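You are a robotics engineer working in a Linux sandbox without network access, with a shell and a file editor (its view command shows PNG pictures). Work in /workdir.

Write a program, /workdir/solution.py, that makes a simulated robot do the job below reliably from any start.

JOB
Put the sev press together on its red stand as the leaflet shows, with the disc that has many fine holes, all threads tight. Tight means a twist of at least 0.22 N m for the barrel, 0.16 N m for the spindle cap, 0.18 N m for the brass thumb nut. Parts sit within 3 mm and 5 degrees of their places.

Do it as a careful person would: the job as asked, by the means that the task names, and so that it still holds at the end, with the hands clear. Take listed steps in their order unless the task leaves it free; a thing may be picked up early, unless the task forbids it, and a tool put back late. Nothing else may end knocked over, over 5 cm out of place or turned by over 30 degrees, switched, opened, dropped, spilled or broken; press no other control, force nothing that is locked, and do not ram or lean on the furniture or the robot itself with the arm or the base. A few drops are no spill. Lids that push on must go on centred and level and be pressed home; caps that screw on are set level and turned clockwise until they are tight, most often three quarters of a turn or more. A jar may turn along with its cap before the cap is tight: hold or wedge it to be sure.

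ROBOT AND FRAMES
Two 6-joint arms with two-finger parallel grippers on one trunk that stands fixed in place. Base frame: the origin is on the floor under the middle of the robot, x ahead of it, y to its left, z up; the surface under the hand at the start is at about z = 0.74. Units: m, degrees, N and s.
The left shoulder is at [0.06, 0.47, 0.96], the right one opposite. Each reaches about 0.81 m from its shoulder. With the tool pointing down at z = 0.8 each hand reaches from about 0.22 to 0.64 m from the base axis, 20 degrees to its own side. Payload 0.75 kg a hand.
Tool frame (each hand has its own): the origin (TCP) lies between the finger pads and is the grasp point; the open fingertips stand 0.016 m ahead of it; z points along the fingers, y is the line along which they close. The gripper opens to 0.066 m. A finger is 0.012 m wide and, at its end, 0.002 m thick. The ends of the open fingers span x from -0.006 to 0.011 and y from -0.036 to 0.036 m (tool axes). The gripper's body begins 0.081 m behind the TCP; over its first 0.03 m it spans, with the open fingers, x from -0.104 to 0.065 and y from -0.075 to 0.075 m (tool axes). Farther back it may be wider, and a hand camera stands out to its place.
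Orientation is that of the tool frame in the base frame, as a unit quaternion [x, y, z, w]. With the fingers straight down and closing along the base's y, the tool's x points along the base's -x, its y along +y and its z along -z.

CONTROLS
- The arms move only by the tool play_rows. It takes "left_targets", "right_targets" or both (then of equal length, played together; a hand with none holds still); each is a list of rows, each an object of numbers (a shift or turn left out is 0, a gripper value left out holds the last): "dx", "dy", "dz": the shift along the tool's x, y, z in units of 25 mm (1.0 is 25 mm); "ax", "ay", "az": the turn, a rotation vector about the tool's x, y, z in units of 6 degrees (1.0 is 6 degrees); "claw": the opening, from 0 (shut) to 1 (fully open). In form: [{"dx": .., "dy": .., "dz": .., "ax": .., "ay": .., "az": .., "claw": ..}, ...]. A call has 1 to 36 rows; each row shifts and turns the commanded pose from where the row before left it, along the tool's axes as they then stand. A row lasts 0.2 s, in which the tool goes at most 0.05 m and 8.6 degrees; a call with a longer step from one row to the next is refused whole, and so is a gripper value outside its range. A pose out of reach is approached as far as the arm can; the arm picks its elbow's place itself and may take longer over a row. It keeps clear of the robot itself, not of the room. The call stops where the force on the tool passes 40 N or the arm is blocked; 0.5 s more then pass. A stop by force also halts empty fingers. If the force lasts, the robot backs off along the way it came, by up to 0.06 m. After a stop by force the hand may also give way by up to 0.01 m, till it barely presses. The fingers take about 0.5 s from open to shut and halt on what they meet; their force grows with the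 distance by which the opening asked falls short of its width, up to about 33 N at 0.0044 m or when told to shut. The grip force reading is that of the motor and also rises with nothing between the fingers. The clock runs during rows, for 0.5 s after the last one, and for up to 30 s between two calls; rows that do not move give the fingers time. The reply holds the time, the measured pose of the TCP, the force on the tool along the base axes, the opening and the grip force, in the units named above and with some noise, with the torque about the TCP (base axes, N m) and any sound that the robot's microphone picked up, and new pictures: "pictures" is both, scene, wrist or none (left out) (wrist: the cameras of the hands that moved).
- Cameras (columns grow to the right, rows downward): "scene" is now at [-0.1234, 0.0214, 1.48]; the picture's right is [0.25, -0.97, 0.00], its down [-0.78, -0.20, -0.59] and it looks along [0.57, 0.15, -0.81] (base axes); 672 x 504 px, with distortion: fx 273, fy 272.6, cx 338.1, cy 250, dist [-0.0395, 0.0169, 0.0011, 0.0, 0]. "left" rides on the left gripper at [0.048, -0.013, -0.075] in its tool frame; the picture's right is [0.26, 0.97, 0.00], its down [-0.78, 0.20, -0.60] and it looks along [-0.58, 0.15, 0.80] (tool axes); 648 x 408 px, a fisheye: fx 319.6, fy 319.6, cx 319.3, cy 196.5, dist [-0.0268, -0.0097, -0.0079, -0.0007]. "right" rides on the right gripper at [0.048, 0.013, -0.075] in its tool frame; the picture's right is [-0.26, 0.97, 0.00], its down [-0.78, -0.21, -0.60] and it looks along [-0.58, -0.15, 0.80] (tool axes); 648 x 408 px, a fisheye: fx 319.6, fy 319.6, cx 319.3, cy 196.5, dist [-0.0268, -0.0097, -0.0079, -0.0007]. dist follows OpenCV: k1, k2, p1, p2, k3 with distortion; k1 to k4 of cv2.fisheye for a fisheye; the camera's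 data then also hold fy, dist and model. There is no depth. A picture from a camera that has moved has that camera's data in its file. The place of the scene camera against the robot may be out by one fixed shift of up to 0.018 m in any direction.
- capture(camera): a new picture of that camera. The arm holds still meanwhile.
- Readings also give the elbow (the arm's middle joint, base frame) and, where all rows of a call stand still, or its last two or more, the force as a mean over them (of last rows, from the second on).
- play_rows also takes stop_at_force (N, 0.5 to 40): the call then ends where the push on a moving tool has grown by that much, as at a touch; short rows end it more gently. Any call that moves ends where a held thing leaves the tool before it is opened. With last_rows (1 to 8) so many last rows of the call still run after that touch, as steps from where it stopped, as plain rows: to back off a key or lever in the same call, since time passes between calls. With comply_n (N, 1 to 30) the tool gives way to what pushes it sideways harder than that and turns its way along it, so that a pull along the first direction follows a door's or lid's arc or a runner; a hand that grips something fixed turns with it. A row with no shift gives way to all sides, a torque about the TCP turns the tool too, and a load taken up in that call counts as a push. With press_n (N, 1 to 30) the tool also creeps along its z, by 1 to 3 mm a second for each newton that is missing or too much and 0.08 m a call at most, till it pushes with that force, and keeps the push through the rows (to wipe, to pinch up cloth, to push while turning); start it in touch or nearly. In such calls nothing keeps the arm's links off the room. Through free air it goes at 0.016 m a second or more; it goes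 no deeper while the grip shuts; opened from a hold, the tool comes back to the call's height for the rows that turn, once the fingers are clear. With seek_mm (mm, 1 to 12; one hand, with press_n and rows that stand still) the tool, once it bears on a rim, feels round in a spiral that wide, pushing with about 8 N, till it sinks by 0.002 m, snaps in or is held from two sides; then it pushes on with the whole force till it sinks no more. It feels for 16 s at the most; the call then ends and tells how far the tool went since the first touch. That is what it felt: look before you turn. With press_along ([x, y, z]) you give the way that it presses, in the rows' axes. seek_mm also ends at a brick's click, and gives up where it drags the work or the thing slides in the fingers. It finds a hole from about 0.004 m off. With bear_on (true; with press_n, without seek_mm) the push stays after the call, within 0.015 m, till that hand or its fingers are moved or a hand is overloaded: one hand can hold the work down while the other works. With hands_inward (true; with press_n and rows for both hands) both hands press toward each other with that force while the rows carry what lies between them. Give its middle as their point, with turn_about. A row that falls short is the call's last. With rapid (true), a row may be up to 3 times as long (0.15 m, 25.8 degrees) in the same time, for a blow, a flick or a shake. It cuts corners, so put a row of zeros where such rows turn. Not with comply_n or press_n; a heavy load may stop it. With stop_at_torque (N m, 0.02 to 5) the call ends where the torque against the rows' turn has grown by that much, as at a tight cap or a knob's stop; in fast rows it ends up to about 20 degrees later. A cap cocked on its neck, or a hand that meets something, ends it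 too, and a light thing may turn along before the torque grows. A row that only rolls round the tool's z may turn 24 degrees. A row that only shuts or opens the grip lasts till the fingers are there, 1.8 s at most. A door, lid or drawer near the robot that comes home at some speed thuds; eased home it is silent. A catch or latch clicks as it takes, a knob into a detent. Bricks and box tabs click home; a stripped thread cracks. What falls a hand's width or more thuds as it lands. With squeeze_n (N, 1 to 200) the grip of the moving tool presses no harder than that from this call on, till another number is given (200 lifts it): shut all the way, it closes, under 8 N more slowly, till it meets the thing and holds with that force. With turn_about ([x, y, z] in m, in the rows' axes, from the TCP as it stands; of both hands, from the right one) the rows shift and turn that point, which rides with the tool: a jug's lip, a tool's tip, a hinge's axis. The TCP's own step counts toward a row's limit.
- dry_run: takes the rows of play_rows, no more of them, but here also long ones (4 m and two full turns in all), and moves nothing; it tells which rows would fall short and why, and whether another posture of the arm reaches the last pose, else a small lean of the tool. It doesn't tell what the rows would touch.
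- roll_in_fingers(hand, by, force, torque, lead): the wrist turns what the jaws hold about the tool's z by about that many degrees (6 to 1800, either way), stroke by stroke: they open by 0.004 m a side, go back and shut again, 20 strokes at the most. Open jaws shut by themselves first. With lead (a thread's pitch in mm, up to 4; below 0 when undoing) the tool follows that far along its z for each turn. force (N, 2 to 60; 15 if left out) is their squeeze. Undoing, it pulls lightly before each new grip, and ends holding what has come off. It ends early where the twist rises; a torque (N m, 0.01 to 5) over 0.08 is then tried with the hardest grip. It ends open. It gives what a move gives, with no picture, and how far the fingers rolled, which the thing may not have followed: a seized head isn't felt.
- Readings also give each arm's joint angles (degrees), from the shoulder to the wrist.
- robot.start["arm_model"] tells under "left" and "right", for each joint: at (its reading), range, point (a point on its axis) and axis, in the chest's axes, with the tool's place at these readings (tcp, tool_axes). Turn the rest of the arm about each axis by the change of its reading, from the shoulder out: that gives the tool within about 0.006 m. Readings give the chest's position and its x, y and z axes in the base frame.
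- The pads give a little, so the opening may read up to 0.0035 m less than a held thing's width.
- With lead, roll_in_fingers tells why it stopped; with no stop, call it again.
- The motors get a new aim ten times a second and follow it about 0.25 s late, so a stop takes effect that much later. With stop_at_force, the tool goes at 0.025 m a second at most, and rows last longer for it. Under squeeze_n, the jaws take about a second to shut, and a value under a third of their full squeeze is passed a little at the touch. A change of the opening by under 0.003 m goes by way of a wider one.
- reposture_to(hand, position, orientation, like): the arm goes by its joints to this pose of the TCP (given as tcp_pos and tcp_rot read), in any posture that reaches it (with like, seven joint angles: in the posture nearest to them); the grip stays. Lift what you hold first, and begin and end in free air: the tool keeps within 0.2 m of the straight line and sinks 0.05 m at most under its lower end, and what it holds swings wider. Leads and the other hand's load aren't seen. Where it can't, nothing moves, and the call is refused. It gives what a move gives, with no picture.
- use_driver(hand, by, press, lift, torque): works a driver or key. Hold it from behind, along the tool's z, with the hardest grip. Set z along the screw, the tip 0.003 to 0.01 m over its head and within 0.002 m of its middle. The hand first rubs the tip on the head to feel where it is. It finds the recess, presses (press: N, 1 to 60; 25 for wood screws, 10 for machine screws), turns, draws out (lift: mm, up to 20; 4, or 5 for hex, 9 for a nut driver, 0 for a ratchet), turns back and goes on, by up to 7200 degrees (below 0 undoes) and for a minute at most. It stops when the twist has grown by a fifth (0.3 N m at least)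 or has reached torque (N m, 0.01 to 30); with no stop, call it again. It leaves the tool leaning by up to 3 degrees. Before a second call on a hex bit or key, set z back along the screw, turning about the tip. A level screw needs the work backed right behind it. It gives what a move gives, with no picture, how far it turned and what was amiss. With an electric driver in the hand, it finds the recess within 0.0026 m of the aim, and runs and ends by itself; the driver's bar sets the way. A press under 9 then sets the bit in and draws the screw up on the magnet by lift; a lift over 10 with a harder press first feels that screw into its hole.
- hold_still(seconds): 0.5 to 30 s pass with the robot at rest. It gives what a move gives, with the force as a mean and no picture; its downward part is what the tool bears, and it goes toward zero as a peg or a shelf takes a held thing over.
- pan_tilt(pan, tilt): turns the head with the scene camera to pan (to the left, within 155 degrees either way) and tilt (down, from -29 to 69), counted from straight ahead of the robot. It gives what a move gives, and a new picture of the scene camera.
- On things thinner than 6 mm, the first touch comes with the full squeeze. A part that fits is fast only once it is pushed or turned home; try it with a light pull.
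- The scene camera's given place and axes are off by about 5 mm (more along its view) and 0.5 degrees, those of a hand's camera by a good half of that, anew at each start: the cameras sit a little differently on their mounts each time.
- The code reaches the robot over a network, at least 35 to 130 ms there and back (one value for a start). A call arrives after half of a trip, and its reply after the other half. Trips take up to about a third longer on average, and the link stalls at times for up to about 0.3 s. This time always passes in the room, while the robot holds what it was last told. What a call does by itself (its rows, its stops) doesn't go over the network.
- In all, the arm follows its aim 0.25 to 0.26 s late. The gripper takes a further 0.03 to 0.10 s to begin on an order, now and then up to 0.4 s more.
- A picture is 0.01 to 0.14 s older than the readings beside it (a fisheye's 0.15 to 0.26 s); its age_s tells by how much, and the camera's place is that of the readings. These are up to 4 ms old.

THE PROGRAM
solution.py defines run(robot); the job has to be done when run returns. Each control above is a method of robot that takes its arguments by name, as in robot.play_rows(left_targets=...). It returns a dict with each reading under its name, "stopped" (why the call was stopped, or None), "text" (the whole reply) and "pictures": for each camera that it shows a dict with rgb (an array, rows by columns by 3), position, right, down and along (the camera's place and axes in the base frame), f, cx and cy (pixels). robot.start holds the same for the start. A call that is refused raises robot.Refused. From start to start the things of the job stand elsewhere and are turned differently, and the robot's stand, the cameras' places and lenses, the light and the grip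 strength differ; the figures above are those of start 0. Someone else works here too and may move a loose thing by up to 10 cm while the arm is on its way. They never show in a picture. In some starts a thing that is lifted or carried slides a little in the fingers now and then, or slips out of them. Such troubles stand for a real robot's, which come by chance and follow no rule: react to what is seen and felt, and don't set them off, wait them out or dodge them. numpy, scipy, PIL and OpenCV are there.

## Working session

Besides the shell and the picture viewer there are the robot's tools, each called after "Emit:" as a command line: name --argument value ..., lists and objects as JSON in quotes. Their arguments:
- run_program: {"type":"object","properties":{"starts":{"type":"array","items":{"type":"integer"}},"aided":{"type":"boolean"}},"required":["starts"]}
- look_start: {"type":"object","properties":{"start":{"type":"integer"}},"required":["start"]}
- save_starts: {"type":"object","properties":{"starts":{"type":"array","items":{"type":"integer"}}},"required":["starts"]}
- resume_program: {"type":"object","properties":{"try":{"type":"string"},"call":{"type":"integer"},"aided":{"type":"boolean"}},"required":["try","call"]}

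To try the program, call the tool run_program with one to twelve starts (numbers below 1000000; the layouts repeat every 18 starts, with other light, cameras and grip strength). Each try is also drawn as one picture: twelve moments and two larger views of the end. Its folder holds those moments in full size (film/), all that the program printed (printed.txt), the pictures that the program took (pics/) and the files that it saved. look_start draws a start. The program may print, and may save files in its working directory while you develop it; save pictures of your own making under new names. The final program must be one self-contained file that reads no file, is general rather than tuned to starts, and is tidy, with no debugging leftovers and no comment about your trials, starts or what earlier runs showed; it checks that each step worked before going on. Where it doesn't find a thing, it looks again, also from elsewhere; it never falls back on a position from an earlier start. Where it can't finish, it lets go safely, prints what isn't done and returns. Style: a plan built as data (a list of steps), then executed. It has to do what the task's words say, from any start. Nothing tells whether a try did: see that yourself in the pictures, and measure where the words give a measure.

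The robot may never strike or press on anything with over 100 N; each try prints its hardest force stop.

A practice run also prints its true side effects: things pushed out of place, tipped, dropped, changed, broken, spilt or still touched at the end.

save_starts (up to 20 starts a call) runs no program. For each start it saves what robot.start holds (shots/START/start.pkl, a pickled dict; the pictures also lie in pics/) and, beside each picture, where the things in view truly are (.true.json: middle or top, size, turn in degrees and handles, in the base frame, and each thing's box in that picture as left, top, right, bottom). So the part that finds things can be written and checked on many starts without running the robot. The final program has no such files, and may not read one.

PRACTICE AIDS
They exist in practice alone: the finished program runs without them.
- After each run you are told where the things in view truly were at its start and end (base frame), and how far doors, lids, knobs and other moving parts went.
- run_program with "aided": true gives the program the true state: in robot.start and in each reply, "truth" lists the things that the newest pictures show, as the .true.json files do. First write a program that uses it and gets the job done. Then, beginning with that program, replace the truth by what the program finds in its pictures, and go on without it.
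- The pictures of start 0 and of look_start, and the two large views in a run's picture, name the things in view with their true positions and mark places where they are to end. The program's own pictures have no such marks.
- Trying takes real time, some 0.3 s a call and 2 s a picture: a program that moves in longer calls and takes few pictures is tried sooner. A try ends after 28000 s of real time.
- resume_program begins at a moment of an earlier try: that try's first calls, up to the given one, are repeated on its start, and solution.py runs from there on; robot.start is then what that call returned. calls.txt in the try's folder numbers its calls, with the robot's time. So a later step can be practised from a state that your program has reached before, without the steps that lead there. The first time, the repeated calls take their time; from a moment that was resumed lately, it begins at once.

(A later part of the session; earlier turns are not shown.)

```bash
cd /workdir && cat src/3_arm.py src/4_cell.py
```

```text
# ---------------------------------------------------------------- arms

class Trouble(Exception):
    """A step did not work out."""


JOINTS = [0, 1, 3, 4, 5, 6]
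OPEN = 0.066


class Chain:
    """Kinematics of one arm."""

    def __init__(self, model, chest):
        self.home = np.radians(model["at"])[JOINTS]
        self.low, self.high = (np.radians(model["range"])[JOINTS] + (5 * DEG, -5 * DEG)).T
        self.low[2], self.low[4] = 24 * DEG, 24 * DEG  # keeps off the stretched elbow and the straight wrist
        self.points = moved(chest, np.array(model["point"])[JOINTS])
        axes = np.array(model["axis"])[JOINTS] @ chest[:3, :3].T
        self.axes = axes / norm(axes, axis=1)[:, None]
        self.tool = chest @ frame(Rotation.from_matrix(np.transpose(model["tool_axes"])).as_matrix(), model["tcp"])
        self.shoulder = self.points[1]
        self.length = norm(self.points[2] - self.points[1]) + norm(self.points[4] - self.points[2])
        self.reach = self.length * np.cos(self.low[2] / 2)
        self.wrist = moved(inv(self.tool), self.points[4])

    def links(self, joints):
        """The tool's pose, and the axis of each joint with a point on it."""
        pose, axes, points = np.eye(4), [], []
        for axis, point, change in zip(self.axes, self.points, joints - self.home):
            axes.append(pose[:3, :3] @ axis)
            points.append(moved(pose, point))
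            rotation = cv2.Rodrigues(axis * change)[0]
            pose = pose @ frame(rotation, point - rotation @ point)
        return pose @ self.tool, np.array(axes), np.array(points)

    def pose(self, joints):
        return self.links(joints)[0]

    def joints(self, goal, joints):
        """The joint angles near the given ones that bring the tool to the goal, or closest to it."""
        for _ in range(25):
            pose, axes, points = self.links(joints)
            error = between(pose, goal)
            if np.abs(error).max() < 1e-6:
                break
            slopes = np.c_[np.cross(axes, pose[:3, 3] - points), axes]
            step = np.linalg.solve(slopes @ slopes.T + 1e-6 * np.eye(6), slopes @ error)
            joints = joints + step * min(1, 0.5 / np.abs(step).max())
            joints[2] = max(joints[2], 14 * DEG)
        return joints

    def within_reach(self, goal):
        """The goal, leant about the fingertips toward the shoulder if the arm is too short for it."""
        for _ in range(120):
            if norm(moved(goal, self.wrist) - self.shoulder) > self.reach - MM:
                axis = np.cross(goal[:3, 2], goal[:3, 3] - self.shoulder)
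                goal = nudged(goal, np.r_[0, 0, 0, axis / norm(axis) * DEG / 2])
        return goal

    def posture(self, goal):
        """The elbow-up joint angles for the goal; None if it is out of reach."""
        way = moved(goal, self.wrist) - self.shoulder
        if norm(way) > self.reach:
            return None
        roll = wrapped(heading(goal[:3, 1]) - 90 - heading(way))
        joints = self.joints(goal, np.radians([-heading(way), 20, 80, 0, 80, roll]))
        joints[5] = wrapped(joints[5], 2 * np.pi)
        inside = np.all((self.low < joints) & (joints < self.high))
        return joints if inside and norm(between(self.pose(joints), goal)) < 1e-4 else None


class Arm:
    """One arm with its gripper and camera. Its poses are true ones, not those that the motors read."""

    def __init__(self, robot, readings, side):
        self.robot, self.readings, self.side = robot, readings, side
        self.sign = 1 if side == "left" else -1
        chest = frame(np.transpose(readings["chest axes"]), readings["chest position"])
        self.chain = Chain(readings["arm_model"][side], chest)
        self.mount = self.read_mount = inv(self.read_pose()) @ View(readings["pictures"][side]).place
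        self.pictures = 1
        self.offsets = np.zeros(6)
        self.lead = np.zeros(6)
        self.load, self.hold, self.width = None, None, 0

    def reading(self, name):
        return self.readings[f"{self.side}_{name}"]

    def read_pose(self):
        return frame(Rotation.from_quat(self.reading("tcp_rot")).as_matrix(), self.reading("tcp_pos"))

    def joints(self):
        return self.chain.joints(self.read_pose(), np.radians(self.reading("joint angles"))[JOINTS]) + self.offsets

    def pose(self):
        return self.chain.pose(self.joints())

    def fingers(self):
        return fingers(round(self.reading("width") / MM, 1))

    def look(self):
        view = View(self.robot.capture(camera=self.side)["pictures"][self.side])
        self.pictures += 1
        change = between(self.read_mount, inv(self.read_pose()) @ view.read_place)
        self.read_mount = nudged(self.read_mount, change / self.pictures)
        view.arm, view.joints = self, self.joints()
        view.riders = [(self.fingers(), inv(self.mount))]
        if self.load:
            view.riders.append((SHAPES[self.load], inv(self.mount) @ self.hold))
        return self.placed(view)

    def placed(self, view):
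        """Gives the view its true place, as far as the arm is calibrated."""
        view.joints = self.chain.joints(view.read_place @ inv(self.read_mount), view.joints)
        view.place = self.chain.pose(view.joints + self.offsets) @ self.mount
        return view

    def find_mount(self):
        """Tells from the outline of the fingers how the camera sits on the hand."""
        view = self.look()
        view.place, view.riders = np.eye(4), []
        leeway = np.r_[[3 * MM] * 3, [0.15 * DEG] * 3]
        self.mount = inv(fit([view], self.fingers(), inv(self.mount), leeway, (30, 20, 10, 6, 3, 2)))

    def play(self, rows, **options):
        """Plays the rows; tells why they were stopped, if they were."""
        for first in range(0, len(rows), 36):
            self.readings.update(self.robot.play_rows(**{f"{self.side}_targets": rows[first:first + 36]}, **options))
            if self.readings["stopped"]:
                break
        return self.readings["stopped"]

    def friction(self, joints):
        """By how much each motor's aim must lead its joint to move it backward and forward."""
        stretch = norm((self.chain.links(joints)[2][4] - self.chain.shoulder)[:2])
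        back = np.array([0.15, np.interp(stretch, (0.25, 0.58), (0.7, 2.2)), 0.45, 0.2, 0.25, 0.2])
        return -back * DEG, np.array([0.15, 0.5, 0.45, 0.2, 0.25, 0.2]) * DEG

    def follow(self, path, rest=0, **options):
        """Goes through a list of joint angles, with the aim leading by the friction of each joint."""
        start = last = self.joints()
        aims, way = [start + self.lead], np.zeros(6)
        for joints in path:
            back, forward = self.friction(joints)
            way = np.where(np.abs(joints - last) > 0.02 * DEG, np.sign(joints - last), way)
            wanted = np.where(way > 0, forward, np.where(way < 0, back, np.clip(self.lead, back / 3, forward / 3)))
            aims.append(joints + wanted)
            last = joints
        poses = [self.chain.pose(aim - self.offsets) for aim in aims]
        rows = [row for a, b in zip(poses, poses[1:]) for row in rows_between(a, b)]
        stopped = self.play(rows + [{"dx": 0.0}] * rest, **options)
        short = last - self.joints()
        # Half of a small shortfall is put down to friction, so that the next aim makes up for it.
        self.lead = np.zeros(6) if stopped else wanted + np.clip(short / 2, -0.3 * DEG, 0.3 * DEG)
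        return stopped

    def creep(self, goal, **options):
        """One small move, made with no more joints than it needs: each that moves adds its scatter."""
        joints = self.joints()
        pose, axes, points = self.chain.links(joints)
        scale = slack(0.3, 0.8, 0.4, 0.4)
        slopes, error = (np.c_[np.cross(axes, pose[:3, 3] - points), axes] / scale).T, between(pose, goal) / scale
        options_by_cost = []
        for used in product((0, 1), repeat=6):
            step = np.linalg.lstsq(slopes * used, error, rcond=1e-9)[0] * used
            scatter = np.where(step * self.lead > 0, 0.05, 0.1) * DEG * used
            options_by_cost.append((norm(slopes @ step - error) ** 2 + norm(slopes * scatter) ** 2, step))
        return self.follow([joints + min(options_by_cost, key=lambda pair: pair[0])[1]], **options)

    def trace(self, poses, **options):
        path = [self.joints()]
        for pose in poses:
            path.append(self.chain.joints(self.chain.within_reach(pose), path[-1]))
        if np.abs(np.diff(path, axis=0)).max() > 30 * DEG:
            raise Trouble(f"the {self.side} arm can't follow the way")
        return self.follow(path[1:], **options)

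    def slide(self, goal, pace=0.015, **options):
        """Goes straight to the goal, by the pace in each row."""
        start = self.pose()
        step = between(start, goal)
        count = int(max(norm(step[:3]) / pace, norm(step[3:]) / (6 * DEG))) + 1
        return self.trace([nudged(start, step * (k + 1) / count) for k in range(count)], **options)

    def swing(self, start, goal):
        """Joint angles on the way from one posture to another, eased at both ends."""
        count = int(np.max(np.abs(goal - start) / np.radians([3, 3, 4, 5, 5, 6]))) + 2
        return [start + (goal - start) * (1 - np.cos(np.pi * k / count)) / 2 for k in range(1, count + 1)]

    def settle(self, goal, tolerance, tries=8):
        """Corrects until the fingertips are within the tolerance sideways and twice that in height."""
        for _ in range(tries):
            error = between(self.pose(), goal)
            if norm(error[:3] * (1, 1, 0.5)) < tolerance and norm(error[3:]) < 1.0 * DEG:
                return True
            self.creep(goal)
        return False

    def push(self):
        """The upward force on the hand, reckoned about the shoulder to leave out the elbow's friction."""
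        _, axes, points = self.chain.links(self.joints())
        lever = np.cross(axes[1], points[4] - points[1])
        return lever @ self.reading("contact_force") / lever[2]

    def torque(self):
        """The torque with which the wrist turns the hand clockwise."""
        return -self.read_pose()[:3, 2] @ self.reading("torque")

    def grip(self, opening, **options):
        self.play([{"claw": float(np.clip(opening / OPEN, 0, 1))}, {"dx": 0.0}], **options)


def rows_between(a, b):
    """Rows for play_rows that take the aim from pose a to pose b."""
    step = between(np.eye(4), inv(a) @ b)
    if norm(step[:3]) > 0.048 or norm(step[3:]) > 8.4 * DEG:
        middle = nudged(a, between(a, b) / 2)
        return rows_between(a, middle) + rows_between(middle, b)
    values = np.r_[step[:3] / 0.025, step[3:] / (6 * DEG)]
    return [dict(zip(("dx", "dy", "dz", "ax", "ay", "az"), values.tolist()))]


# ---------------------------------------------------------------- the work place

def skeleton(shape, gap):
    """Points on the edges of a shape."""
    return np.vstack([solid.edges(X + Y, gap)[0][::1 + len(solid.corners) // 30] for solid in shape]
                     + [solid.corners for solid in shape if len(solid.corners) <= 12])


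PALM_POINTS = MM * np.array([*product(np.linspace(-104, 65, 7), np.linspace(-75, 75, 7), (-81, -125)),
                             *product((35, 55, 75), (-30, -15, 0, 15, 30), (-65, -100)),
                             *product((-45, -15, 15, 45), (-45, -15, 15, 45), (-150, -175, -200, -225))])
FOREARM_GIRTH = 0.035 * np.array([X, -X, Y, -Y, -Z])


@lru_cache(maxsize=None)
def hand_points(opening_mm):
    return np.vstack([skeleton(fingers(opening_mm)[::3], 8 * MM), PALM_POINTS])


def vantage(arm, point, bearing, slant, distance, roll):
    """The pose from which the hand's camera sees the point just past the fingertips.

    The bearing counts from the way that leads from the shoulder to the point.
    """
    tool = turn(Z, heading(point - arm.chain.shoulder) + bearing) @ turn(Y, -slant)
    sight = -tool[:3, 2]
    tool = tool @ turn(Z, roll) @ turn(Y, 19) @ DOWN
    return frame(tool[:3, :3], point - sight * distance - moved(tool, arm.mount[:3, 3]))


class Cell:
    """What is known of the table, and how the arms get about over it."""

    def __init__(self, robot):
        self.robot = robot
        self.readings = dict(robot.start)
        self.arms = self.left, self.right = [Arm(robot, self.readings, side) for side in ("left", "right")]
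        self.worker = self.left
        self.places = {}
        self.mounted = []
        self.turned = {}
        self.swerves = cycle((0, 12, -12))

    # ---- getting about

    def clearance(self, points, without=()):
        """The distance from the points to the table or the nearest thing on it."""
        return self.distance(points, self.places.keys() - without, points[:, 2].min() - TABLE)

    def distance(self, points, names, most):
        for name in names:
            local = moved(inv(self.places[name]), points)
            low, high = extent(name)
            local = local[np.maximum(low - local, local - high).max(1) < most]
            if len(local):
                most = min(most, *(solid.distance(local).min() for solid in SHAPES[name]))
        return most

    def room(self, arm, joints, opening=None, without=()):
        """The clearance of the forearm and the hand: as it is with its load, or empty at a given opening."""
        pose, _, points = arm.chain.links(joints)
        limbs = [moved(pose, hand_points(round((opening or arm.reading("width")) / MM))),
                 *np.linspace(points[2] + FOREARM_GIRTH, points[4] + FOREARM_GIRTH, 12)]
        if arm.load and not opening:
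            limbs.append(moved(pose @ arm.hold, part_points(arm.load)))
        return self.clearance(np.vstack(limbs), without)

    def escapes(self, arm, joints):
        """Ways, with their lengths, from a posture into free air: away from the press, then up."""
        pose, least = arm.chain.pose(joints), min(self.room(arm, joints), 15 * MM) - 4 * MM
        away = between(self.places.get("stand", np.eye(4)), pose)[:3] * (1, 1, 0)
        for aside in range(4):
            corner = arm.chain.joints(arm.chain.within_reach(shift(*away / norm(away) * 0.035 * aside) @ pose), joints)
            for notches in range(9):
                top = np.minimum(corner + notches * np.radians([0, -5, 0, 0, 5, 0]), arm.chain.high)
                room = self.room(arm, top)
                if room < least and notches == 0:
                    return
                if room < least:
                    break
                if room > 20 * MM:
                    yield 2.5 * aside + notches, [joints, corner, top]

    def route(self, arm, start, end):
        """Postures that lead from start to end, no higher over the things than is needed to clear them."""
        pairs = product(self.escapes(arm, start), self.escapes(arm, end))
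        for (_, out), (_, back) in sorted(pairs, key=lambda pair: pair[0][0] + pair[1][0]):
            if all(self.room(arm, joints) > 20 * MM for joints in arm.swing(out[-1], back[-1])):
                stops = out + back[::-1]
                return [joints for a, b in zip(stops, stops[1:]) if norm(a - b) > DEG / 10 for joints in arm.swing(a, b)] + [end]
        raise Trouble(f"the {arm.side} arm has no clear way")

    def travel(self, arm, goal, rest=1):
        end = arm.chain.posture(goal)
        if end is None:
            raise Trouble(f"a pose is out of the {arm.side} arm's reach")
        stopped = arm.follow(self.route(arm, arm.joints(), end), rest)
        if stopped:
            raise Trouble(f"the {arm.side} arm was stopped on its way: {stopped}")

    def park(self, arm):
        rest = shift(0.33, 0.56 * arm.sign, 1.0) @ DOWN
        if norm(between(arm.pose(), rest)[:3]) > 0.04:
            self.travel(arm, rest)

    def other(self, arm):
        return self.right if arm is self.left else self.left

    def view_from(self, arm, point, bearing, slant, nearest, roll, screens=()):
        """A picture of the point from as near as the arm gets in this direction; None if one of the screens hides it."""
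        self.park(self.other(arm))
        for distance in np.arange(nearest, 0.5, 0.025):
            pose = vantage(arm, point, bearing, slant, distance, roll)
            joints = arm.chain.posture(pose)
            if joints is not None and joints[2] > 40 * DEG and self.room(arm, joints) > 50 * MM:
                if self.distance(np.linspace(point, moved(pose, arm.mount[:3, 3]), 40), screens, 1) < 12 * MM:
                    break
                self.travel(arm, pose)
                return arm.look()
        return None

    # ---- finding the furnishings and calibrating

    def overview(self, pan):
        return View(self.robot.pan_tilt(pan=pan, tilt=52)["pictures"]["scene"])

    def find_furnishings(self):
        """Finds the stand, the trays and the leaflet with the head's camera."""
        sought = {"stand": (range(0, 180, 15), 0.55), "leaflet": (range(-130, -49, 5), 0.6),
                  "green tray": (range(-180, 0, 6), 0.5), "grey tray": (range(-180, 0, 6), 0.5)}
        for arm in self.arms:
            self.park(arm)
        for pan in (8, 30, -15):
            view = self.overview(pan)
            for name, (yaws, enough) in list(sought.items()):
                spots = [shift(x, y, TABLE) for x in (0.36, 0.54, 0.72) for y in np.arange(-0.3, 0.61, 0.18)]
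                if name == "grey tray" and "green tray" in self.places:
                    spots = [spot for spot in spots if norm(between(spot, self.places["green tray"])[:2]) > 0.2]
                poses = [spot @ turn(Z, yaw) for spot in spots for yaw in yaws]
                found = search([view], SHAPES[name], poses, 0.1, 10 * MM, slack(10, 3, 0.5, 10))
                if found.share > enough:
                    self.places[name] = found.pose
                    del sought[name]
            if not sought:
                break
        if "stand" in sought:
            raise Trouble("the red stand is not to be seen")

    def calibrate(self):
        """Finds the errors of the joint readings from pictures of the stand taken all round it; False if they disagree."""
        rough, seen = self.places["stand"], []
        for arm in (self.left, self.right):
            self.park(self.other(arm))
            arm.grip(OPEN)
            arm.find_mount()
            for count, angles in enumerate(CALIBRATION_VIEWS[arm.side]):
                stand = self.places["stand"]
                view = self.view_from(arm, moved(stand, 0.035 * Z), *angles)
                if view:
                    poses = [shift(z=z) @ stand @ turn(Z, yaw) for yaw in (-8, 0, 8) for z in (-0.015, 0, 0.015)]
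                    found = search([view], SHAPES["stand"], poses, 0.1, 5 * MM, slack(20, 20, 6, 10))
                    if found.share > 0.5:
                        seen += matches([view], SHAPES["stand"], found.pose, 2)
                        self.adjust(seen, (1000, 1000, 2))
            if sum(view.arm is arm for view, _ in seen) < 3:
                raise Trouble(f"the {arm.side} camera does not see the stand")
        views = [view for view, _ in seen]
        self.places["stand"] = best_turn(views, SHAPES["stand"], BACK_STOP, self.places["stand"], (0, 180))
        for reach in (3, 2):
            self.adjust(matches(views, SHAPES["stand"], self.places["stand"], reach), (1,))
        for name in self.places.keys() - {"stand"}:
            self.places[name] = shift(*between(rough, self.places["stand"])[:2]) @ self.places[name]
        return sum(sighting([view], SHAPES["stand"], self.places["stand"]).share < 0.35 for view in views) < 2

    def adjust(self, seen, tolerances):
        """Fits the joint offsets of both arms and the stand's pose to the edges seen."""
        stand = shift(*self.places["stand"][:2, 3], TABLE) @ turn(Z, heading(self.places["stand"][:3, 0]))
        leeway = np.r_[np.radians([0.7, 0.7, 0.7, 4, 4, 4] * 2), slack(30, 0.5, 0.05, 10)]

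        def errors(x):
            offsets = {self.left: x[:6], self.right: x[6:12]}
            for view, _ in seen:
                view.place = view.arm.chain.pose(view.joints + offsets[view.arm]) @ view.arm.mount
            return np.concatenate([view.errors(edges, nudged(stand, x[12:])) for view, edges in seen])

        for view, _ in seen:
            view.arm.placed(view)
        unknowns = np.r_[self.left.offsets, self.right.offsets, np.zeros(6)]
        weights = 0.2 * np.concatenate([edges.weights * edges.strengths for _, edges in seen])
        for tolerance in tolerances:
            unknowns = solve(errors, weights, unknowns, leeway, tolerance)
        self.left.offsets, self.right.offsets = unknowns[:6], unknowns[6:12]
        self.places["stand"] = nudged(stand, unknowns[12:])
        for view, _ in seen:
            view.arm.placed(view)


# bearing, slant, least distance, roll
CALIBRATION_VIEWS = {
    "left": [(0, 20, 0.28, 0), (45, 38, 0.24, -30), (20, 25, 0.22, 55), (90, 15, 0.22, 30),
             (0, 45, 0.24, 0), (-45, 38, 0.24, 30), (-20, 25, 0.22, -55), (-90, 15, 0.22, -30), (0, 0, 0.22, 0)],
    "right": [(0, 45, 0.26, 0), (-25, 48, 0.24, 10), (-15, 42, 0.24, -50), (0, 55, 0.24, 0),
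              (20, 48, 0.24, -10), (10, 42, 0.24, 50), (0, 35, 0.22, 0)],
}


@lru_cache(maxsize=None)
def part_points(name):
    return skeleton(SHAPES[name], 10 * MM)


@lru_cache(maxsize=None)
def corners(name):
    return np.vstack([solid.corners for solid in SHAPES[name]])


@lru_cache(maxsize=None)
def extent(name):
    return corners(name).min(0), corners(name).max(0)
```

```bash
cd /workdir && cat src/5_finding.py; cat dev/full.py; cat dev/lg.sh
```

```text
# ---------------------------------------------------------------- finding the parts

FIRM, LEVEL, LOOSE = slack(0.5, 0.3, 0.05, 0.2), slack(5, 1.5, 0.1, 15), slack(5, 8, 8, 15)
WIDE = (18, 12, 8, 5, 3, 2)
SURE, LIKELY = 0.5, 0.36
MANY = 16
POST = 14 * MM
SURVEY = {"right": [(0.35, -0.03), (0.55, -0.08), (0.45, -0.17), (0.55, -0.3), (0.42, -0.35), (0.33, -0.2)],
          "left": [(0.42, 0.52), (0.35, 0.32), (0.5, 0.32), (0.5, 0.08), (0.33, 0.08)]}
TILES = [np.array([x, y, TABLE]) for x in (0.28, 0.4, 0.52, 0.63) for y in np.arange(-0.36, 0.65, 0.12)]


def middle(name, pose):
    return moved(pose, np.mean(extent(name), axis=0))


def rests(name, leans):
    """The poses in which the part can lie at these leans, with its middle over the origin."""
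    for tip in leans:
        pose = turn(X, tip)
        pose = shift(*-middle(name, pose)[:2], -moved(pose, corners(name))[:, 2].min()) @ pose
        period = PARTS[name].alike or (360 if tip % 180 else 1)
        yield from (turn(Z, yaw) @ pose for yaw in range(0, period, 6 if name == "handle" else 15))
    if name in DISCS:
        yield shift(z=POST)


def best_views(views, points, least=0.05):
    rated = sorted(((view.sight(points), view) for view in views), key=lambda pair: -pair[0])
    return [view for sight, view in rated[:3] if sight > least]


def credit(found):
    """The evidence for a sighting, with the benefit of the doubt for an upright part."""
    return found.evidence + 5 * (lean(found.pose) < 20) - 100 * (found.share < 0.3)


def with_handle(views, pose):
    """The pan's pose, turned to where its handle shows."""
    return best_turn(best_views(views, moved(pose, part_points("pan"))), SHAPES["pan"], PAN_HANDLE, pose, range(360))


def holes(views, pose):
    """How many small dark spots the disc shows in the view that shows most."""
    counts = [0]
    points = grid(0.024, MM / 2)
    for view in best_views(views, moved(pose, part_points("disc"))):
        face = sample(view.rgb, view.project(moved(pose, points + 2 * MM * Z))).sum(1).reshape(97, 97)
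        dips = 1 - face / cv2.morphologyEx(face + 1, cv2.MORPH_CLOSE, np.ones((11, 11)))
        dips *= norm(points, axis=1).reshape(97, 97) < 0.02
        counts.append(cv2.connectedComponents((dips > max(0.04, 0.4 * dips.max())).astype(np.uint8))[0] - 1)
    return max(counts)


class Finder(Cell):
    """Keeps track of where the parts and the press are."""

    def floors(self, points):
        """The height of the table, tray or press under each point."""
        fixed = [(SHAPES[name], pose) for name, pose in self.places.items() if name not in PARTS or name in self.mounted]
        points = points * (1, 1, 0) + TABLE * Z
        eye = points.mean(0) + 8 * Z
        return TABLE + 8 * np.maximum(0, 1 - cast(fixed, eye, points)[0] / norm(points - eye, axis=1))

    def around(self, name, pose):
        """The shapes that may hide some of the named thing."""
        reach = 0.12 + norm(extent(name)[1][:2])
        return [(SHAPES[other], place) for other, place in self.places.items()
                if other != name and "tray" not in other and norm(between(pose, place)[:2]) < reach]

    def appraise(self, name, views, pose):
        """Fits the thing in each view by itself, since their places don't agree to the millimetre."""
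        shape, others = SHAPES[name], self.around(name, pose)
        found = [sighting([view], shape, fit([view], shape, pose, LEVEL, others=others), others)
                 for view in best_views(views, moved(pose, part_points(name)))]
        best = max(found, key=lambda one: one.evidence, default=Sighting(pose))
        return Sighting(best.pose, sum(one.due for one in found), sum(one.seen for one in found))

    def seek(self, name, views, tiles, leans, radius=0.06):
        """The best sighting of the part round the given spots, where no other loose part is known to be."""
        rated, step = [], 5 * MM if radius > 0.03 else 2.5 * MM
        for tile in tiles:
            shifts = grid(radius, step)
            for other in self.places.keys() & PARTS.keys() - {name, *self.mounted}:
                away = norm((tile + shifts - self.places[other][:3, 3])[:, :2], axis=1)
                shifts = shifts[away > extent(other)[1][1] + extent(name)[1][1] - 8 * MM]
            if "leaflet" in self.places:
                x, y, _ = moved(inv(self.places["leaflet"]), tile + shifts).T
                shifts = shifts[(y < extent("leaflet")[0][1]) | (np.abs(x) > extent("leaflet")[1][0])]
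            useful = best_views(views, tile + shifts) if len(shifts) else []
            if useful:
                shifts[:, 2] = self.floors(tile + shifts) - TABLE
                poses = [shift(*tile[:2], TABLE) @ rest for rest in rests(name, leans)]
                rated += peaks(useful, SHAPES[name], poses, shifts, step)
        poses = [pose for tip in leans for pose in likeliest([p for p in rated if abs(lean(p[1]) - tip) < 1], 5)]
        poses += [self.places[name]] if name in self.places else []
        found = sorted((self.appraise(name, views, pose) for pose in poses), key=credit)[-2:]
        if name == "pan":
            found = [self.appraise(name, views, with_handle(views, one.pose)) for one in found]
        best = max(found, key=credit, default=Sighting(np.eye(4)))
        askew = [rival for one in found if best.share < 0.8 for rival in self.leaning(name, views, one.pose)]
        return max([best, *(rival for rival in askew if rival.share > best.share + 0.07)], key=credit)

    def leaning(self, name, views, pose):
        """Sightings of the part near this pose in which it leans on something."""
        useful, centre = best_views(views, moved(pose, part_points(name))), shift(*pose[:3, 3])
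        for axis in (0 * X, X, -X, Y, -Y) if len(useful) > 1 else ():
            tilted = fit(useful, SHAPES[name], centre @ turn(axis, 12) @ inv(centre) @ pose, LOOSE, WIDE, self.around(name, pose))
            if lean(tilted) > (2 if name in ("pan", "handle") else 6):
                yield self.appraise(name, views, tilted)

    def survey(self):
        """Seeks the parts that are missing all over the table, from new sides till all are found."""
        for bearing in (0, 35, -35):
            if PARTS.keys() <= self.places.keys():
                return
            views = []
            for arm in (self.right, self.left):
                views += [self.view_from(arm, np.r_[spot, TABLE], bearing, 25, 0.3, 0) for spot in SURVEY[arm.side]]
            views = [view for view in views if view]
            self.review(views)
            for name in PARTS:
                if name not in self.places:
                    found = self.seek(name, views, TILES, (0,))
                    if found.share < PARTS[name].shows + 0.05:
                        found = max(found, self.seek(name, views, TILES, PARTS[name].falls), key=credit)
                    if found.share > PARTS[name].shows - (0.12 if bearing else 0.04):
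                        self.places[name] = found.pose
            loose = [name for name in DISCS if name in self.places and name not in self.mounted]
            self.places.update(zip(loose, sorted(map(self.places.get, loose), key=lambda pose: -holes(views, pose))))

    def close_views(self, point, slant, distance, arm=None, screens=()):
        """Two pictures of the point from different sides, which change from one time to the next."""
        arm = arm or min(self.arms, key=lambda one: norm(point - one.chain.shoulder) - 0.04 * one.sign)
        views, swerve = [], next(self.swerves)
        for lower, roll, bearing in product((0, 10, 20, -20), (0, 160, -160), (-38, 38, 0, -76, 76)):
            view = self.view_from(arm, point, bearing + swerve, abs(slant + lower), distance, roll, screens)
            views += [view] if view else []
            if len(views) == 2:
                break
        return views

    def locate(self, name):
        """Makes sure from close by where and how the part lies; seeks farther if it has gone."""
        leans = (0, *PARTS[name].falls)
        for _ in range(4):
            self.survey()
            if name not in self.places:
                break
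            spot = middle(name, self.places[name])
            distance = 0.15 + norm(extent(name)[1] - extent(name)[0]) / 2
            screens = [other for other in ["stand", *self.mounted] if self.distance(spot[None], [other], 1) > 0.02]
            views = self.close_views(spot, 30, distance, screens=screens)
            self.review(views, [name])
            found = self.seek(name, views, [spot], leans, 0.03)
            enough = PARTS[name].shows - 0.06 * (norm((middle(name, found.pose) - spot)[:2]) < 6 * MM)
            if found.share > enough and (name != "disc" or holes(views, found.pose) > MANY):
                self.places[name] = found.pose
                return
            found = self.seek(name, views, spot + grid(0.12, 0.12), leans)
            if found.share > PARTS[name].shows - 0.1 and norm(middle(name, found.pose) - spot) > 5 * MM:
                self.places[name] = found.pose
            else:
                del self.places[name]
        raise Trouble(f"the {name} is not to be found")

    def confirm(self, name, view):
        """Corrects the part's place by a last look from where the hand is about to take it."""
        pose = self.places[name]
        poses = [spun(pose, yaw) for yaw in (range(-12, 13, 3) if PARTS[name].alike else [0])]
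        found = search([view], SHAPES[name], poses, 12 * MM, 1.5 * MM, LEVEL, others=self.around(name, pose))
        if found.share < max(0.31, PARTS[name].shows - 0.16):
            raise Trouble(f"the {name} is no longer where it was")
        self.places[name] = found.pose

    def review(self, views, without=()):
        """Follows the things that these views show well, in case they have been moved."""
        for name in self.places.keys() - {"leaflet", *self.mounted, *without}:
            pose = self.places[name]
            useful = best_views(views, moved(pose, part_points(name)), 0.25)
            found = self.appraise(name, useful, pose)
            if useful and found.share < SURE:
                yaws = [*range(-24, 25, 6), *[90] * ("tray" in name)]
                found = search(useful, SHAPES[name], [spun(pose, yaw) for yaw in yaws],
                               0.03 if name in DISCS else 0.11, 5 * MM, LEVEL, others=self.around(name, pose))
                found = self.appraise(name, useful, found.pose)
                if found.share > SURE + 0.1 and found.evidence > 15:
                    self.put_down(name, found.pose)
            elif useful and name != "stand":
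                self.put_down(name, found.pose)

    def put_down(self, name, seen):
        """Notes that the thing has slid and turned to where it is seen, with all that is mounted on it."""
        pose = self.places[name]
        change = nudged(pose, between(pose, seen) * (1, 1, 0, 0, 0, 1)) @ inv(pose)
        for each in [name, *self.mounted] if name == "stand" else [name]:
            self.places[each] = change @ self.places[each]

    def press(self, origin):
        """The shape of the stand with all that is mounted on it, about this origin."""
        return [solid.moved(inv(origin) @ self.places[name]) for name in ["stand", *self.mounted]
                if name not in ("disc", "piston") for solid in SHAPES[name]]

    def find_press(self, views, height, others=(), widely=True):
        """Corrects the place of the press so that it is truest at this height; returns how far it was off."""
        centre = self.places["stand"] @ shift(z=height)
        shape = self.press(centre)
        found = sighting(views, shape, fit(views, shape, centre, FIRM, others=others), others)
        searches = [(12 * MM, [0]), (0.11, range(-32, 33, 8))] if widely else []
        for radius, yaws in searches:
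            if found.share < 0.7:
                poses = [centre @ turn(Z, yaw) for yaw in yaws]
                rival = search(views, shape, poses, radius, radius / 22, slack(5, 0.5, 0.05, 5), others=others)
                if rival.share > max(SURE, found.share + 0.1) and rival.evidence > max(found.evidence, 0) + 20:
                    found = rival
        if found.share > LIKELY:
            self.put_down("stand", found.pose)
        elif widely and found.due > 40:
            raise Trouble("the press is no longer where it was")
        return norm(between(centre, self.places["stand"])[:2])

    def locate_press(self):
        """Looks at the press from two sides with an empty hand."""
        height = max(moved(self.places[name], corners(name))[:, 2].max() for name in ["stand", *self.mounted]) - TABLE
        self.find_press(self.close_views(moved(self.places["stand"], height / 2 * Z), 35, 0.25, self.left), height)
import builtins
def TP(k):
    k={'spare disc':'slit','other spare disc':'star'}.get(k,k)
    return tp(k)
def trel(k):
    if tp('stand') is None or TP(k) is None: return '?'
    return ps(inv(tp('stand'))@TP(k))[:-6]+' t%s)'%SPY.truth[NAMES.get(k,'slit disc')].get('tilt')
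def mrel(c,P): return ps(inv(c.places['stand'])@P)
def wrap(cls,name,after=None,before=None):
    f=getattr(cls,name)
    def g(s,*a,**k):
        b=None
        try: b=before(s,*a,**k) if before else None
        except Exception as e: log('HOOKERR',name,repr(e))
        t=time.process_time()
        try: r=f(s,*a,**k)
        finally: CPU[name]=CPU.get(name,0)+time.process_time()-t
        try:
            if after: after(s,r,b,*a,**k)
        except Exception as e: log('HOOKERR',name,repr(e))
        return r
    setattr(cls,name,g)
CPU={}; LAST={}
_search=search
def search(*a,**k): LAST['f']=r=_search(*a,**k); return r
def note(views,name,pose):
    for v in views: v.rec.setdefault('items',[]).append((name,pose))
NP={}
def print(*a):
    log('PRINT',*a); builtins.print(SPY.n,*a); NP[a]=NP.get(a,0)+1
    if NP[a]>=3 or sum(NP.values())>8: raise KeyError('dev stop')
wrap(Cell,'calibrate',lambda c,r,b:(log('CAL',r,[(a.offsets/DEG).round(1) for a in c.arms],ds(tp('stand'),c.places['stand'])),mark(c,'cal0')))
wrap(Finder,'survey',lambda c,r,b:b and (log('SURVEY',[k for k in PARTS if k not in c.places],' '.join(k+ds(c.places['stand']@inv(tp('stand'))@TP(k),p)[:-1].split('|')[0] for k,p in c.places.items() if TP(k) is not None)),mark(c,'cal')),lambda c:not PARTS.keys()<=c.places.keys())
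wrap(Finder,'seek',lambda c,r,b,name,views,tiles,*a:(log('seek',name,len(views),len(tiles),'%.2f/%.0f'%(r.share,r.evidence),mrel(c,r.pose),'true',trel(name)),len(views)<4 and note(views,name,r.pose)))
wrap(Finder,'confirm',lambda c,r,b,name,v:(log('confirm',name,'%.2f'%LAST['f'].share,ds(b,c.places[name])),note([v],name,c.places[name])),lambda c,name,v:c.places[name])
wrap(Finder,'put_down',lambda c,r,b,name,p:norm(between(b,p)[:2])>.008 and log('MOVED',name,ds(b,p)),lambda c,name,p:c.places[name])
wrap(Finder,'find_press',lambda c,r,b,views,h,o=(),widely=0:(log('press',len(views),(lambda s:'%.2f/%.0f %s'%(s.share,s.due,ds(b,c.places['stand'])))(sighting(views,S:=c.press(c.places['stand']),P:=fit(views,S,c.places['stand'],FIRM,(3,2),o),o)),'true',ps(tp('stand'))),[note(views,k,P@inv(c.places['stand'])@c.places[k]) for k in ['stand',*c.mounted]]),lambda c,*a,**k:c.places['stand'])
wrap(Handler,'hover',None,lambda c,g,*a:log('PICK',g.arm.side,g.name,'tilt',g.kind,'eff %.2f'%g.effort,'open %.0f'%(g.opening*1e3),ps(c.places[g.name])))
def _cl(c,v,h,a):
    P=v.place@inv(a.mount)@a.hold; note([v],a.load,P)
    log('inhand',a.load,ds(h,a.hold),'%.2f'%support([v],SHAPES[a.load],P),mrel(c,P),'true',trel(a.load),'w',a.reading('width'))
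wrap(Handler,'check_load',_cl,lambda c,a:a.hold)
wrap(Handler,'advance',lambda c,r,b,a,tool,*x:log('advance left %.1f'%r,ds(tool,a.pose()),'P %.1f'%a.push(),trel(a.load) if a.load else ''))
wrap(Handler,'lay_down',None,lambda c,a,g:log('LAY',a.side,a.load,ps(g)))
wrap(Fitter,'twist',lambda c,r,b,step,by:log('twist %.0f'%c.turned[step.part],bool(r),mrel(c,c.worker.pose()@c.worker.hold),'P %.1f'%c.worker.push(),'T %.2f'%c.worker.torque(),'true',trel(step.part),ps(tp('stand'))))
wrap(Fitter,'measure',lambda c,r,b,step:(note(r[1],step.part,r[0].pose),log('MEASURE',step.part,'%.2f/%.0f'%(r[0].share,r[0].due),mrel(c,r[0].pose),'true',trel(step.part),holes(r[1],r[0].pose) if step.part=='disc' else '')))
wrap(Fitter,'bring_over',None,lambda c,step,ch:step.part=='handle' and (log('SQUARE',mrel(c,c.places['cap']),trel('cap')),note(LAST['v'],'cap',c.places['cap'])))
wrap(Fitter,'wind_up',lambda c,r,b,t:(LAST.pop('w'),log('WOUND',r,'%.2f'%t)),lambda c,t:LAST.update(w=c))
wrap(Handler,'feel_load',None,lambda c,a:'w' in LAST and log('  wind',mrel(c,a.pose()@a.hold),'P %.1f T %.2f'%(a.push(),a.torque()),trel(a.load),ps(tp('stand'))))
wrap(Finder,'close_views',lambda c,r,*a,**k:LAST.update(v=r))
wrap(Fitter,'carry_out',lambda c,r,b,step:mark(c,step.part))
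for _n in ('way_in','stroke','best_laying','grips','review','travel','from_above'): wrap(Fitter,_n)
_run=run
@devrun
def run(robot):
    try: _run(robot)
    finally:
#!/bin/bash
# lg.sh run lo hi [width]
awk -v a=$2 -v b=$3 '$1+0>=a && $1+0<=b' /workdir/runs/$1/log.txt | sed 's/ 740.0 / /; s/ l0.0)/)/g; s/\.0\([] ]\)/\1/g; s/False //; s/^\([0-9]*\) [0-9]*s /\1 /; s/-0 /0 /g; s/ 0\./ ./g; s/-0\./-./g; s/stopped in row//' | cut -c1-${4:-140}
```

Emit:
run_program --starts '[41,42,50,51,52,43]' --aided true

```text
start 41: the program ran to its end; ended at 1766 s after 882 calls; force stops 0; side effects: none; picture: runs/017_start41/film.png
truly, at the start (base frame, m): press stand middle [0.427, 0.194, 0.776], turned -90.0 degrees; catch pan middle [0.462, 0.565, 0.755], turned 164.0 degrees; six-sided ring middle [0.389, 0.05, 0.752], turned -90.0 degrees; fine-holed disc middle [0.317, 0.475, 0.759], turned -93.0 degrees; piston middle [0.394, -0.03, 0.76], turned -90.0 degrees; cross handle middle [0.363, -0.101, 0.751], turned -166.0 degrees; barrel middle [0.569, -0.069, 0.784], turned 15.0 degrees; spindle cap middle [0.432, -0.198, 0.784], turned -151.0 degrees; brass thumb nut middle [0.318, 0.192, 0.749], turned -48.0 degrees; grey tray middle [0.389, -0.025, 0.748], turned -90.0 degrees; slit disc middle [0.314, 0.398, 0.759], turned -93.0 degrees; leaflet middle [0.671, 0.194, 0.873], turned -91.0 degrees; green tray middle [0.389, 0.472, 0.749], turned -93.0 degrees; star disc middle [0.321, 0.553, 0.759], turned -93.0 degrees
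truly, at the end (base frame, m): press stand middle [0.427, 0.194, 0.776], turned -91.0 degrees; catch pan middle [0.404, 0.195, 0.759], turned -92.0 degrees; six-sided ring middle [0.427, 0.194, 0.814], turned -94.0 degrees; cross handle middle [0.428, 0.193, 0.963], turned 12.0 degrees; barrel middle [0.427, 0.194, 0.856], turned -173.0 degrees; spindle cap middle [0.427, 0.194, 0.932], turned 12.0 degrees; brass thumb nut middle [0.427, 0.194, 0.976], turned 172.0 degrees; star disc middle [0.321, 0.553, 0.759], turned -93.0 degrees; folded yellow t-shirt middle [0.433, -0.509, 0.77], turned -89.0 degrees; green tray middle [0.389, 0.472, 0.749], turned -93.0 degrees; folded yellow t-shirt middle [0.437, -0.505, 0.75], turned -91.0 degrees; slit disc middle [0.314, 0.398, 0.759], turned -93.0 degrees; blue basket middle [0.664, -0.538, 0.757], turned 0.0 degrees
105 The pan doesn't sit right; trying again.
788 Trouble: the nut doesn't get tight; trying again.
879 The sev press is put together.

start 42: the program ran to its end; ended at 1227 s after 647 calls; force stops 0; side effects: press nut is still touched; picture: runs/017_start42/film.png
truly, at the start (base frame, m): press stand middle [0.484, 0.169, 0.776], turned -117.0 degrees; catch pan middle [0.5, 0.426, 0.755], turned 118.0 degrees; six-sided ring middle [0.308, 0.083, 0.748], turned -107.0 degrees; fine-holed disc middle [0.367, 0.415, 0.759], turned -90.0 degrees; piston middle [0.371, -0.125, 0.76], turned -82.0 degrees; cross handle middle [0.306, 0.21, 0.747], turned 86.0 degrees; barrel middle [0.415, -0.017, 0.788], turned -39.0 degrees; spindle cap middle [0.578, -0.244, 0.784], turned 126.0 degrees; brass thumb nut middle [0.467, -0.165, 0.753], turned -32.0 degrees; grey tray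 middle [0.439, -0.075, 0.748], turned -90.0 degrees; slit disc middle [0.367, 0.337, 0.759], turned -90.0 degrees
truly, at the end (base frame, m): press stand middle [0.484, 0.168, 0.776], turned -117.0 degrees; catch pan middle [0.462, 0.18, 0.759], turned -117.0 degrees; six-sided ring middle [0.484, 0.168, 0.814], turned -120.0 degrees; cross handle middle [0.484, 0.169, 0.963], turned 123.0 degrees; barrel middle [0.484, 0.168, 0.856], turned 62.0 degrees; spindle cap middle [0.484, 0.168, 0.932], turned -48.0 degrees; brass thumb nut middle [0.371, 0.445, 0.783], turned 132.0 degrees; star disc middle [0.367, 0.468, 0.755], turned -99.0 degrees; green tray middle [0.437, 0.414, 0.749], turned -90.0 degrees; slit disc middle [0.366, 0.336, 0.759], turned -90.0 degrees; folded yellow t-shirt middle [0.483, -0.559, 0.77], turned -89.0 degrees; folded yellow t-shirt middle [0.487, -0.555, 0.75], turned -91.0 degrees; leaflet middle [0.722, 0.19, 0.873], turned -93.0 degrees
585 Trouble: the right arm was stopped on its way: stopped in row 13 (right hand): the held thing left the tool; the commanded pose is now the measured one; trying again.
647 Trouble: a pose is out of the left arm's reach; trying again.
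647 Trouble: a pose is out of the left arm's reach; trying again.
647 Trouble: a pose is out of the left arm's reach; trying again.
arry_out
    print(f"Trouble: {trouble}; trying again.")
    ~~~~~^^^^^^^^^^^^^^^^^^^^^^^^^^^^^^^^^^^^^^
  File "solution.py", line 1959, in print
    if NP[a]>=3 or sum(NP.values())>8: raise KeyError('dev stop')
                                       ^^^^^^^^^^^^^^^^^^^^^^^^^^
KeyError: 'dev stop'

start 50: the program ran to its end; ended at 1766 s after 838 calls; force stops 0; side effects: none; picture: runs/017_start50/film.png
truly, at the start (base frame, m): press stand middle [0.473, 0.18, 0.776], turned -174.0 degrees; catch pan middle [0.478, 0.453, 0.755], turned 8.0 degrees; six-sided ring middle [0.439, 0.0, 0.752], turned -90.0 degrees; fine-holed disc middle [0.367, 0.405, 0.759], turned -82.0 degrees; piston middle [0.293, -0.151, 0.756], turned 71.0 degrees; cross handle middle [0.364, -0.03, 0.76], turned -90.0 degrees; barrel middle [0.518, -0.026, 0.788], turned 80.0 degrees; spindle cap middle [0.463, -0.116, 0.788], turned -90.0 degrees; brass thumb nut middle [0.348, 0.133, 0.749], turned 2.0 degrees; slit disc middle [0.378, 0.328, 0.759], turned -82.0 degrees; grey tray middle [0.439, -0.075, 0.748], turned -90.0 degrees; green tray middle [0.438, 0.415, 0.749], turned -82.0 degrees; star disc middle [0.355, 0.482, 0.759], turned -82.0 degrees
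truly, at the end (base frame, m): press stand middle [0.475, 0.181, 0.776], turned 177.0 degrees; catch pan middle [0.477, 0.206, 0.759], turned 176.0 degrees; six-sided ring middle [0.475, 0.181, 0.814], turned -126.0 degrees; cross handle middle [0.475, 0.181, 0.963], turned -2.0 degrees; barrel middle [0.475, 0.181, 0.856], turned -113.0 degrees; spindle cap middle [0.475, 0.181, 0.932], turned 178.0 degrees; brass thumb nut middle [0.475, 0.181, 0.976], turned 150.0 degrees; star disc middle [0.355, 0.482, 0.759], turned -82.0 degrees; folded yellow t-shirt middle [0.483, -0.559, 0.77], turned -89.0 degrees; folded yellow t-shirt middle [0.487, -0.555, 0.75], turned -91.0 degrees; green tray middle [0.438, 0.415, 0.749], turned -82.0 degrees; slit disc middle [0.378, 0.328, 0.759], turned -82.0 degrees
713 Trouble: the nut doesn't get tight; trying again.
775 Trouble: the nut slipped out of the fingers; trying again.
808 Trouble: the nut slipped out of the fingers; trying again.
835 The sev press is put together.

start 51: the program ran to its end; ended at 1724 s after 839 calls; force stops 0; side effects: none; picture: runs/017_start51/film.png
truly, at the start (base frame, m): press stand middle [0.363, 0.216, 0.776], turned 39.0 degrees; catch pan middle [0.43, 0.428, 0.755], turned 17.0 degrees; six-sided ring middle [0.368, 0.051, 0.752], turned -91.0 degrees; fine-holed disc middle [0.322, 0.46, 0.759], turned -87.0 degrees; piston middle [0.541, -0.079, 0.756], turned 34.0 degrees; cross handle middle [0.293, 0.022, 0.76], turned -91.0 degrees; barrel middle [0.292, -0.208, 0.784], turned -162.0 degrees; spindle cap middle [0.378, -0.098, 0.788], turned 103.0 degrees; brass thumb nut middle [0.431, -0.205, 0.749], turned -80.0 degrees; grey tray middle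 [0.368, -0.024, 0.748], turned -91.0 degrees; slit disc middle [0.326, 0.382, 0.759], turned -87.0 degrees; leaflet middle [0.652, 0.256, 0.873], turned -87.0 degrees; green tray middle [0.394, 0.463, 0.749], turned -87.0 degrees
truly, at the end (base frame, m): press stand middle [0.363, 0.216, 0.776], turned 39.0 degrees; catch pan middle [0.38, 0.198, 0.759], turned 40.0 degrees; six-sided ring middle [0.363, 0.216, 0.814], turned -84.0 degrees; cross handle middle [0.363, 0.216, 0.963], turned -18.0 degrees; barrel middle [0.363, 0.216, 0.856], turned 32.0 degrees; spindle cap middle [0.363, 0.216, 0.932], turned -102.0 degrees; brass thumb nut middle [0.363, 0.216, 0.976], turned 84.0 degrees; star disc middle [0.319, 0.538, 0.759], turned -87.0 degrees; folded yellow t-shirt middle [0.433, -0.509, 0.77], turned -89.0 degrees; folded yellow t-shirt middle [0.437, -0.505, 0.75], turned -91.0 degrees; green tray middle [0.394, 0.463, 0.749], turned -87.0 degrees; slit disc middle [0.326, 0.382, 0.759], turned -87.0 degrees; blue basket middle [0.664, -0.538, 0.757], turned 0.0 degrees
783 Trouble: the nut doesn't get tight; trying again.
836 The sev press is put together.

start 52: the program ran to its end; ended at 837 s after 405 calls; force stops 0; side effects: none; picture: runs/017_start52/film.png
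truly, at the start (base frame, m): press stand middle [0.376, 0.222, 0.776], turned -120.0 degrees; catch pan middle [0.413, 0.537, 0.755], turned 17.0 degrees; six-sided ring middle [0.538, -0.041, 0.748], turned -180.0 degrees; fine-holed disc middle [0.311, 0.472, 0.759], turned -73.0 degrees; piston middle [0.463, 0.034, 0.76], turned -141.0 degrees; cross handle middle [0.386, -0.015, 0.751], turned 84.0 degrees; barrel middle [0.27, -0.198, 0.784], turned -61.0 degrees; spindle cap middle [0.459, -0.095, 0.788], turned -90.0 degrees; brass thumb nut middle [0.47, -0.199, 0.749], turned -173.0 degrees; grey tray middle [0.389, -0.025, 0.748], turned -90.0 degrees; slit disc middle [0.335, 0.398, 0.759], turned -73.0 degrees; leaflet middle [0.666, 0.254, 0.873], turned -84.0 degrees
truly, at the end (base frame, m): press stand middle [0.376, 0.222, 0.776], turned -120.0 degrees; catch pan middle [0.355, 0.234, 0.759], turned -120.0 degrees; six-sided ring middle [0.237, 0.223, 0.826], turned 53.0 degrees; fine-holed disc middle [0.236, 0.222, 0.829], turned 103.0 degrees; piston middle [0.463, 0.034, 0.76], turned -141.0 degrees; cross handle middle [0.386, -0.015, 0.751], turned 84.0 degrees; barrel middle [0.237, 0.223, 0.784], turned -19.0 degrees; spindle cap middle [0.46, -0.095, 0.788], turned -90.0 degrees; brass thumb nut middle [0.47, -0.199, 0.749], turned -173.0 degrees; slit disc middle [0.335, 0.398, 0.759], turned -73.0 degrees; folded yellow t-shirt middle [0.433, -0.509, 0.77], turned -89.0 degrees; folded yellow t-shirt middle [0.437, -0.505, 0.75], turned -91.0 degrees; grey tray middle [0.389, -0.025, 0.748], turned -90.0 degrees; leaflet middle [0.666, 0.254, 0.873], turned -84.0 degrees; green tray middle [0.38, 0.494, 0.749], turned -73.0 degrees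; star disc middle [0.288, 0.546, 0.759], turned -73.0 degrees
357 Trouble: the barrel slipped out of the fingers; trying again.
372 Trouble: the fingers missed the barrel; trying again.
389 Trouble: the fingers missed the barrel; trying again.
405 Trouble: the fingers missed the barrel; trying again.
arry_out
    print(f"Trouble: {trouble}; trying again.")
    ~~~~~^^^^^^^^^^^^^^^^^^^^^^^^^^^^^^^^^^^^^^
  File "solution.py", line 1959, in print
    if NP[a]>=3 or sum(NP.values())>8: raise KeyError('dev stop')
                                       ^^^^^^^^^^^^^^^^^^^^^^^^^^
KeyError: 'dev stop'

start 43: the program ran to its end; ended at 2045 s after 992 calls; force stops 0; side effects: none; picture: runs/017_start43/film.png
truly, at the start (base frame, m): press stand middle [0.442, 0.215, 0.776], turned -85.0 degrees; catch pan middle [0.449, 0.532, 0.755], turned -171.0 degrees; six-sided ring middle [0.434, -0.052, 0.752], turned -17.0 degrees; fine-holed disc middle [0.329, 0.485, 0.759], turned -84.0 degrees; piston middle [0.331, -0.209, 0.756], turned -134.0 degrees; cross handle middle [0.353, -0.037, 0.751], turned 77.0 degrees; barrel middle [0.285, 0.212, 0.784], turned -152.0 degrees; spindle cap middle [0.547, -0.123, 0.784], turned -34.0 degrees; brass thumb nut middle [0.433, -0.195, 0.749], turned 28.0 degrees; grey tray middle [0.386, -0.019, 0.748], turned -91.0 degrees; slit disc middle [0.337, 0.407, 0.759], turned -84.0 degrees; leaflet middle [0.671, 0.27, 0.873], turned -87.0 degrees; green tray middle [0.4, 0.492, 0.749], turned -84.0 degrees
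truly, at the end (base frame, m): press stand middle [0.494, 0.221, 0.776], turned -87.0 degrees; catch pan middle [0.469, 0.221, 0.759], turned -86.0 degrees; six-sided ring middle [0.494, 0.221, 0.814], turned 31.0 degrees; cross handle middle [0.495, 0.221, 0.963], turned -178.0 degrees; barrel middle [0.494, 0.221, 0.856], turned -27.0 degrees; spindle cap middle [0.494, 0.221, 0.932], turned -178.0 degrees; brass thumb nut middle [0.494, 0.221, 0.976], turned -94.0 degrees; star disc middle [0.32, 0.562, 0.759], turned -84.0 degrees; folded yellow t-shirt middle [0.433, -0.509, 0.77], turned -89.0 degrees; green tray middle [0.4, 0.492, 0.749], turned -84.0 degrees; folded yellow t-shirt middle [0.437, -0.505, 0.75], turned -91.0 degrees; slit disc middle [0.337, 0.407, 0.759], turned -84.0 degrees; blue basket middle [0.664, -0.538, 0.757], turned 0.0 degrees
436 Trouble: the piston doesn't go in; trying again.
490 Trouble: the piston doesn't go in; trying again.
918 Trouble: the nut doesn't get tight; trying again.
989 The sev press is put together.
```

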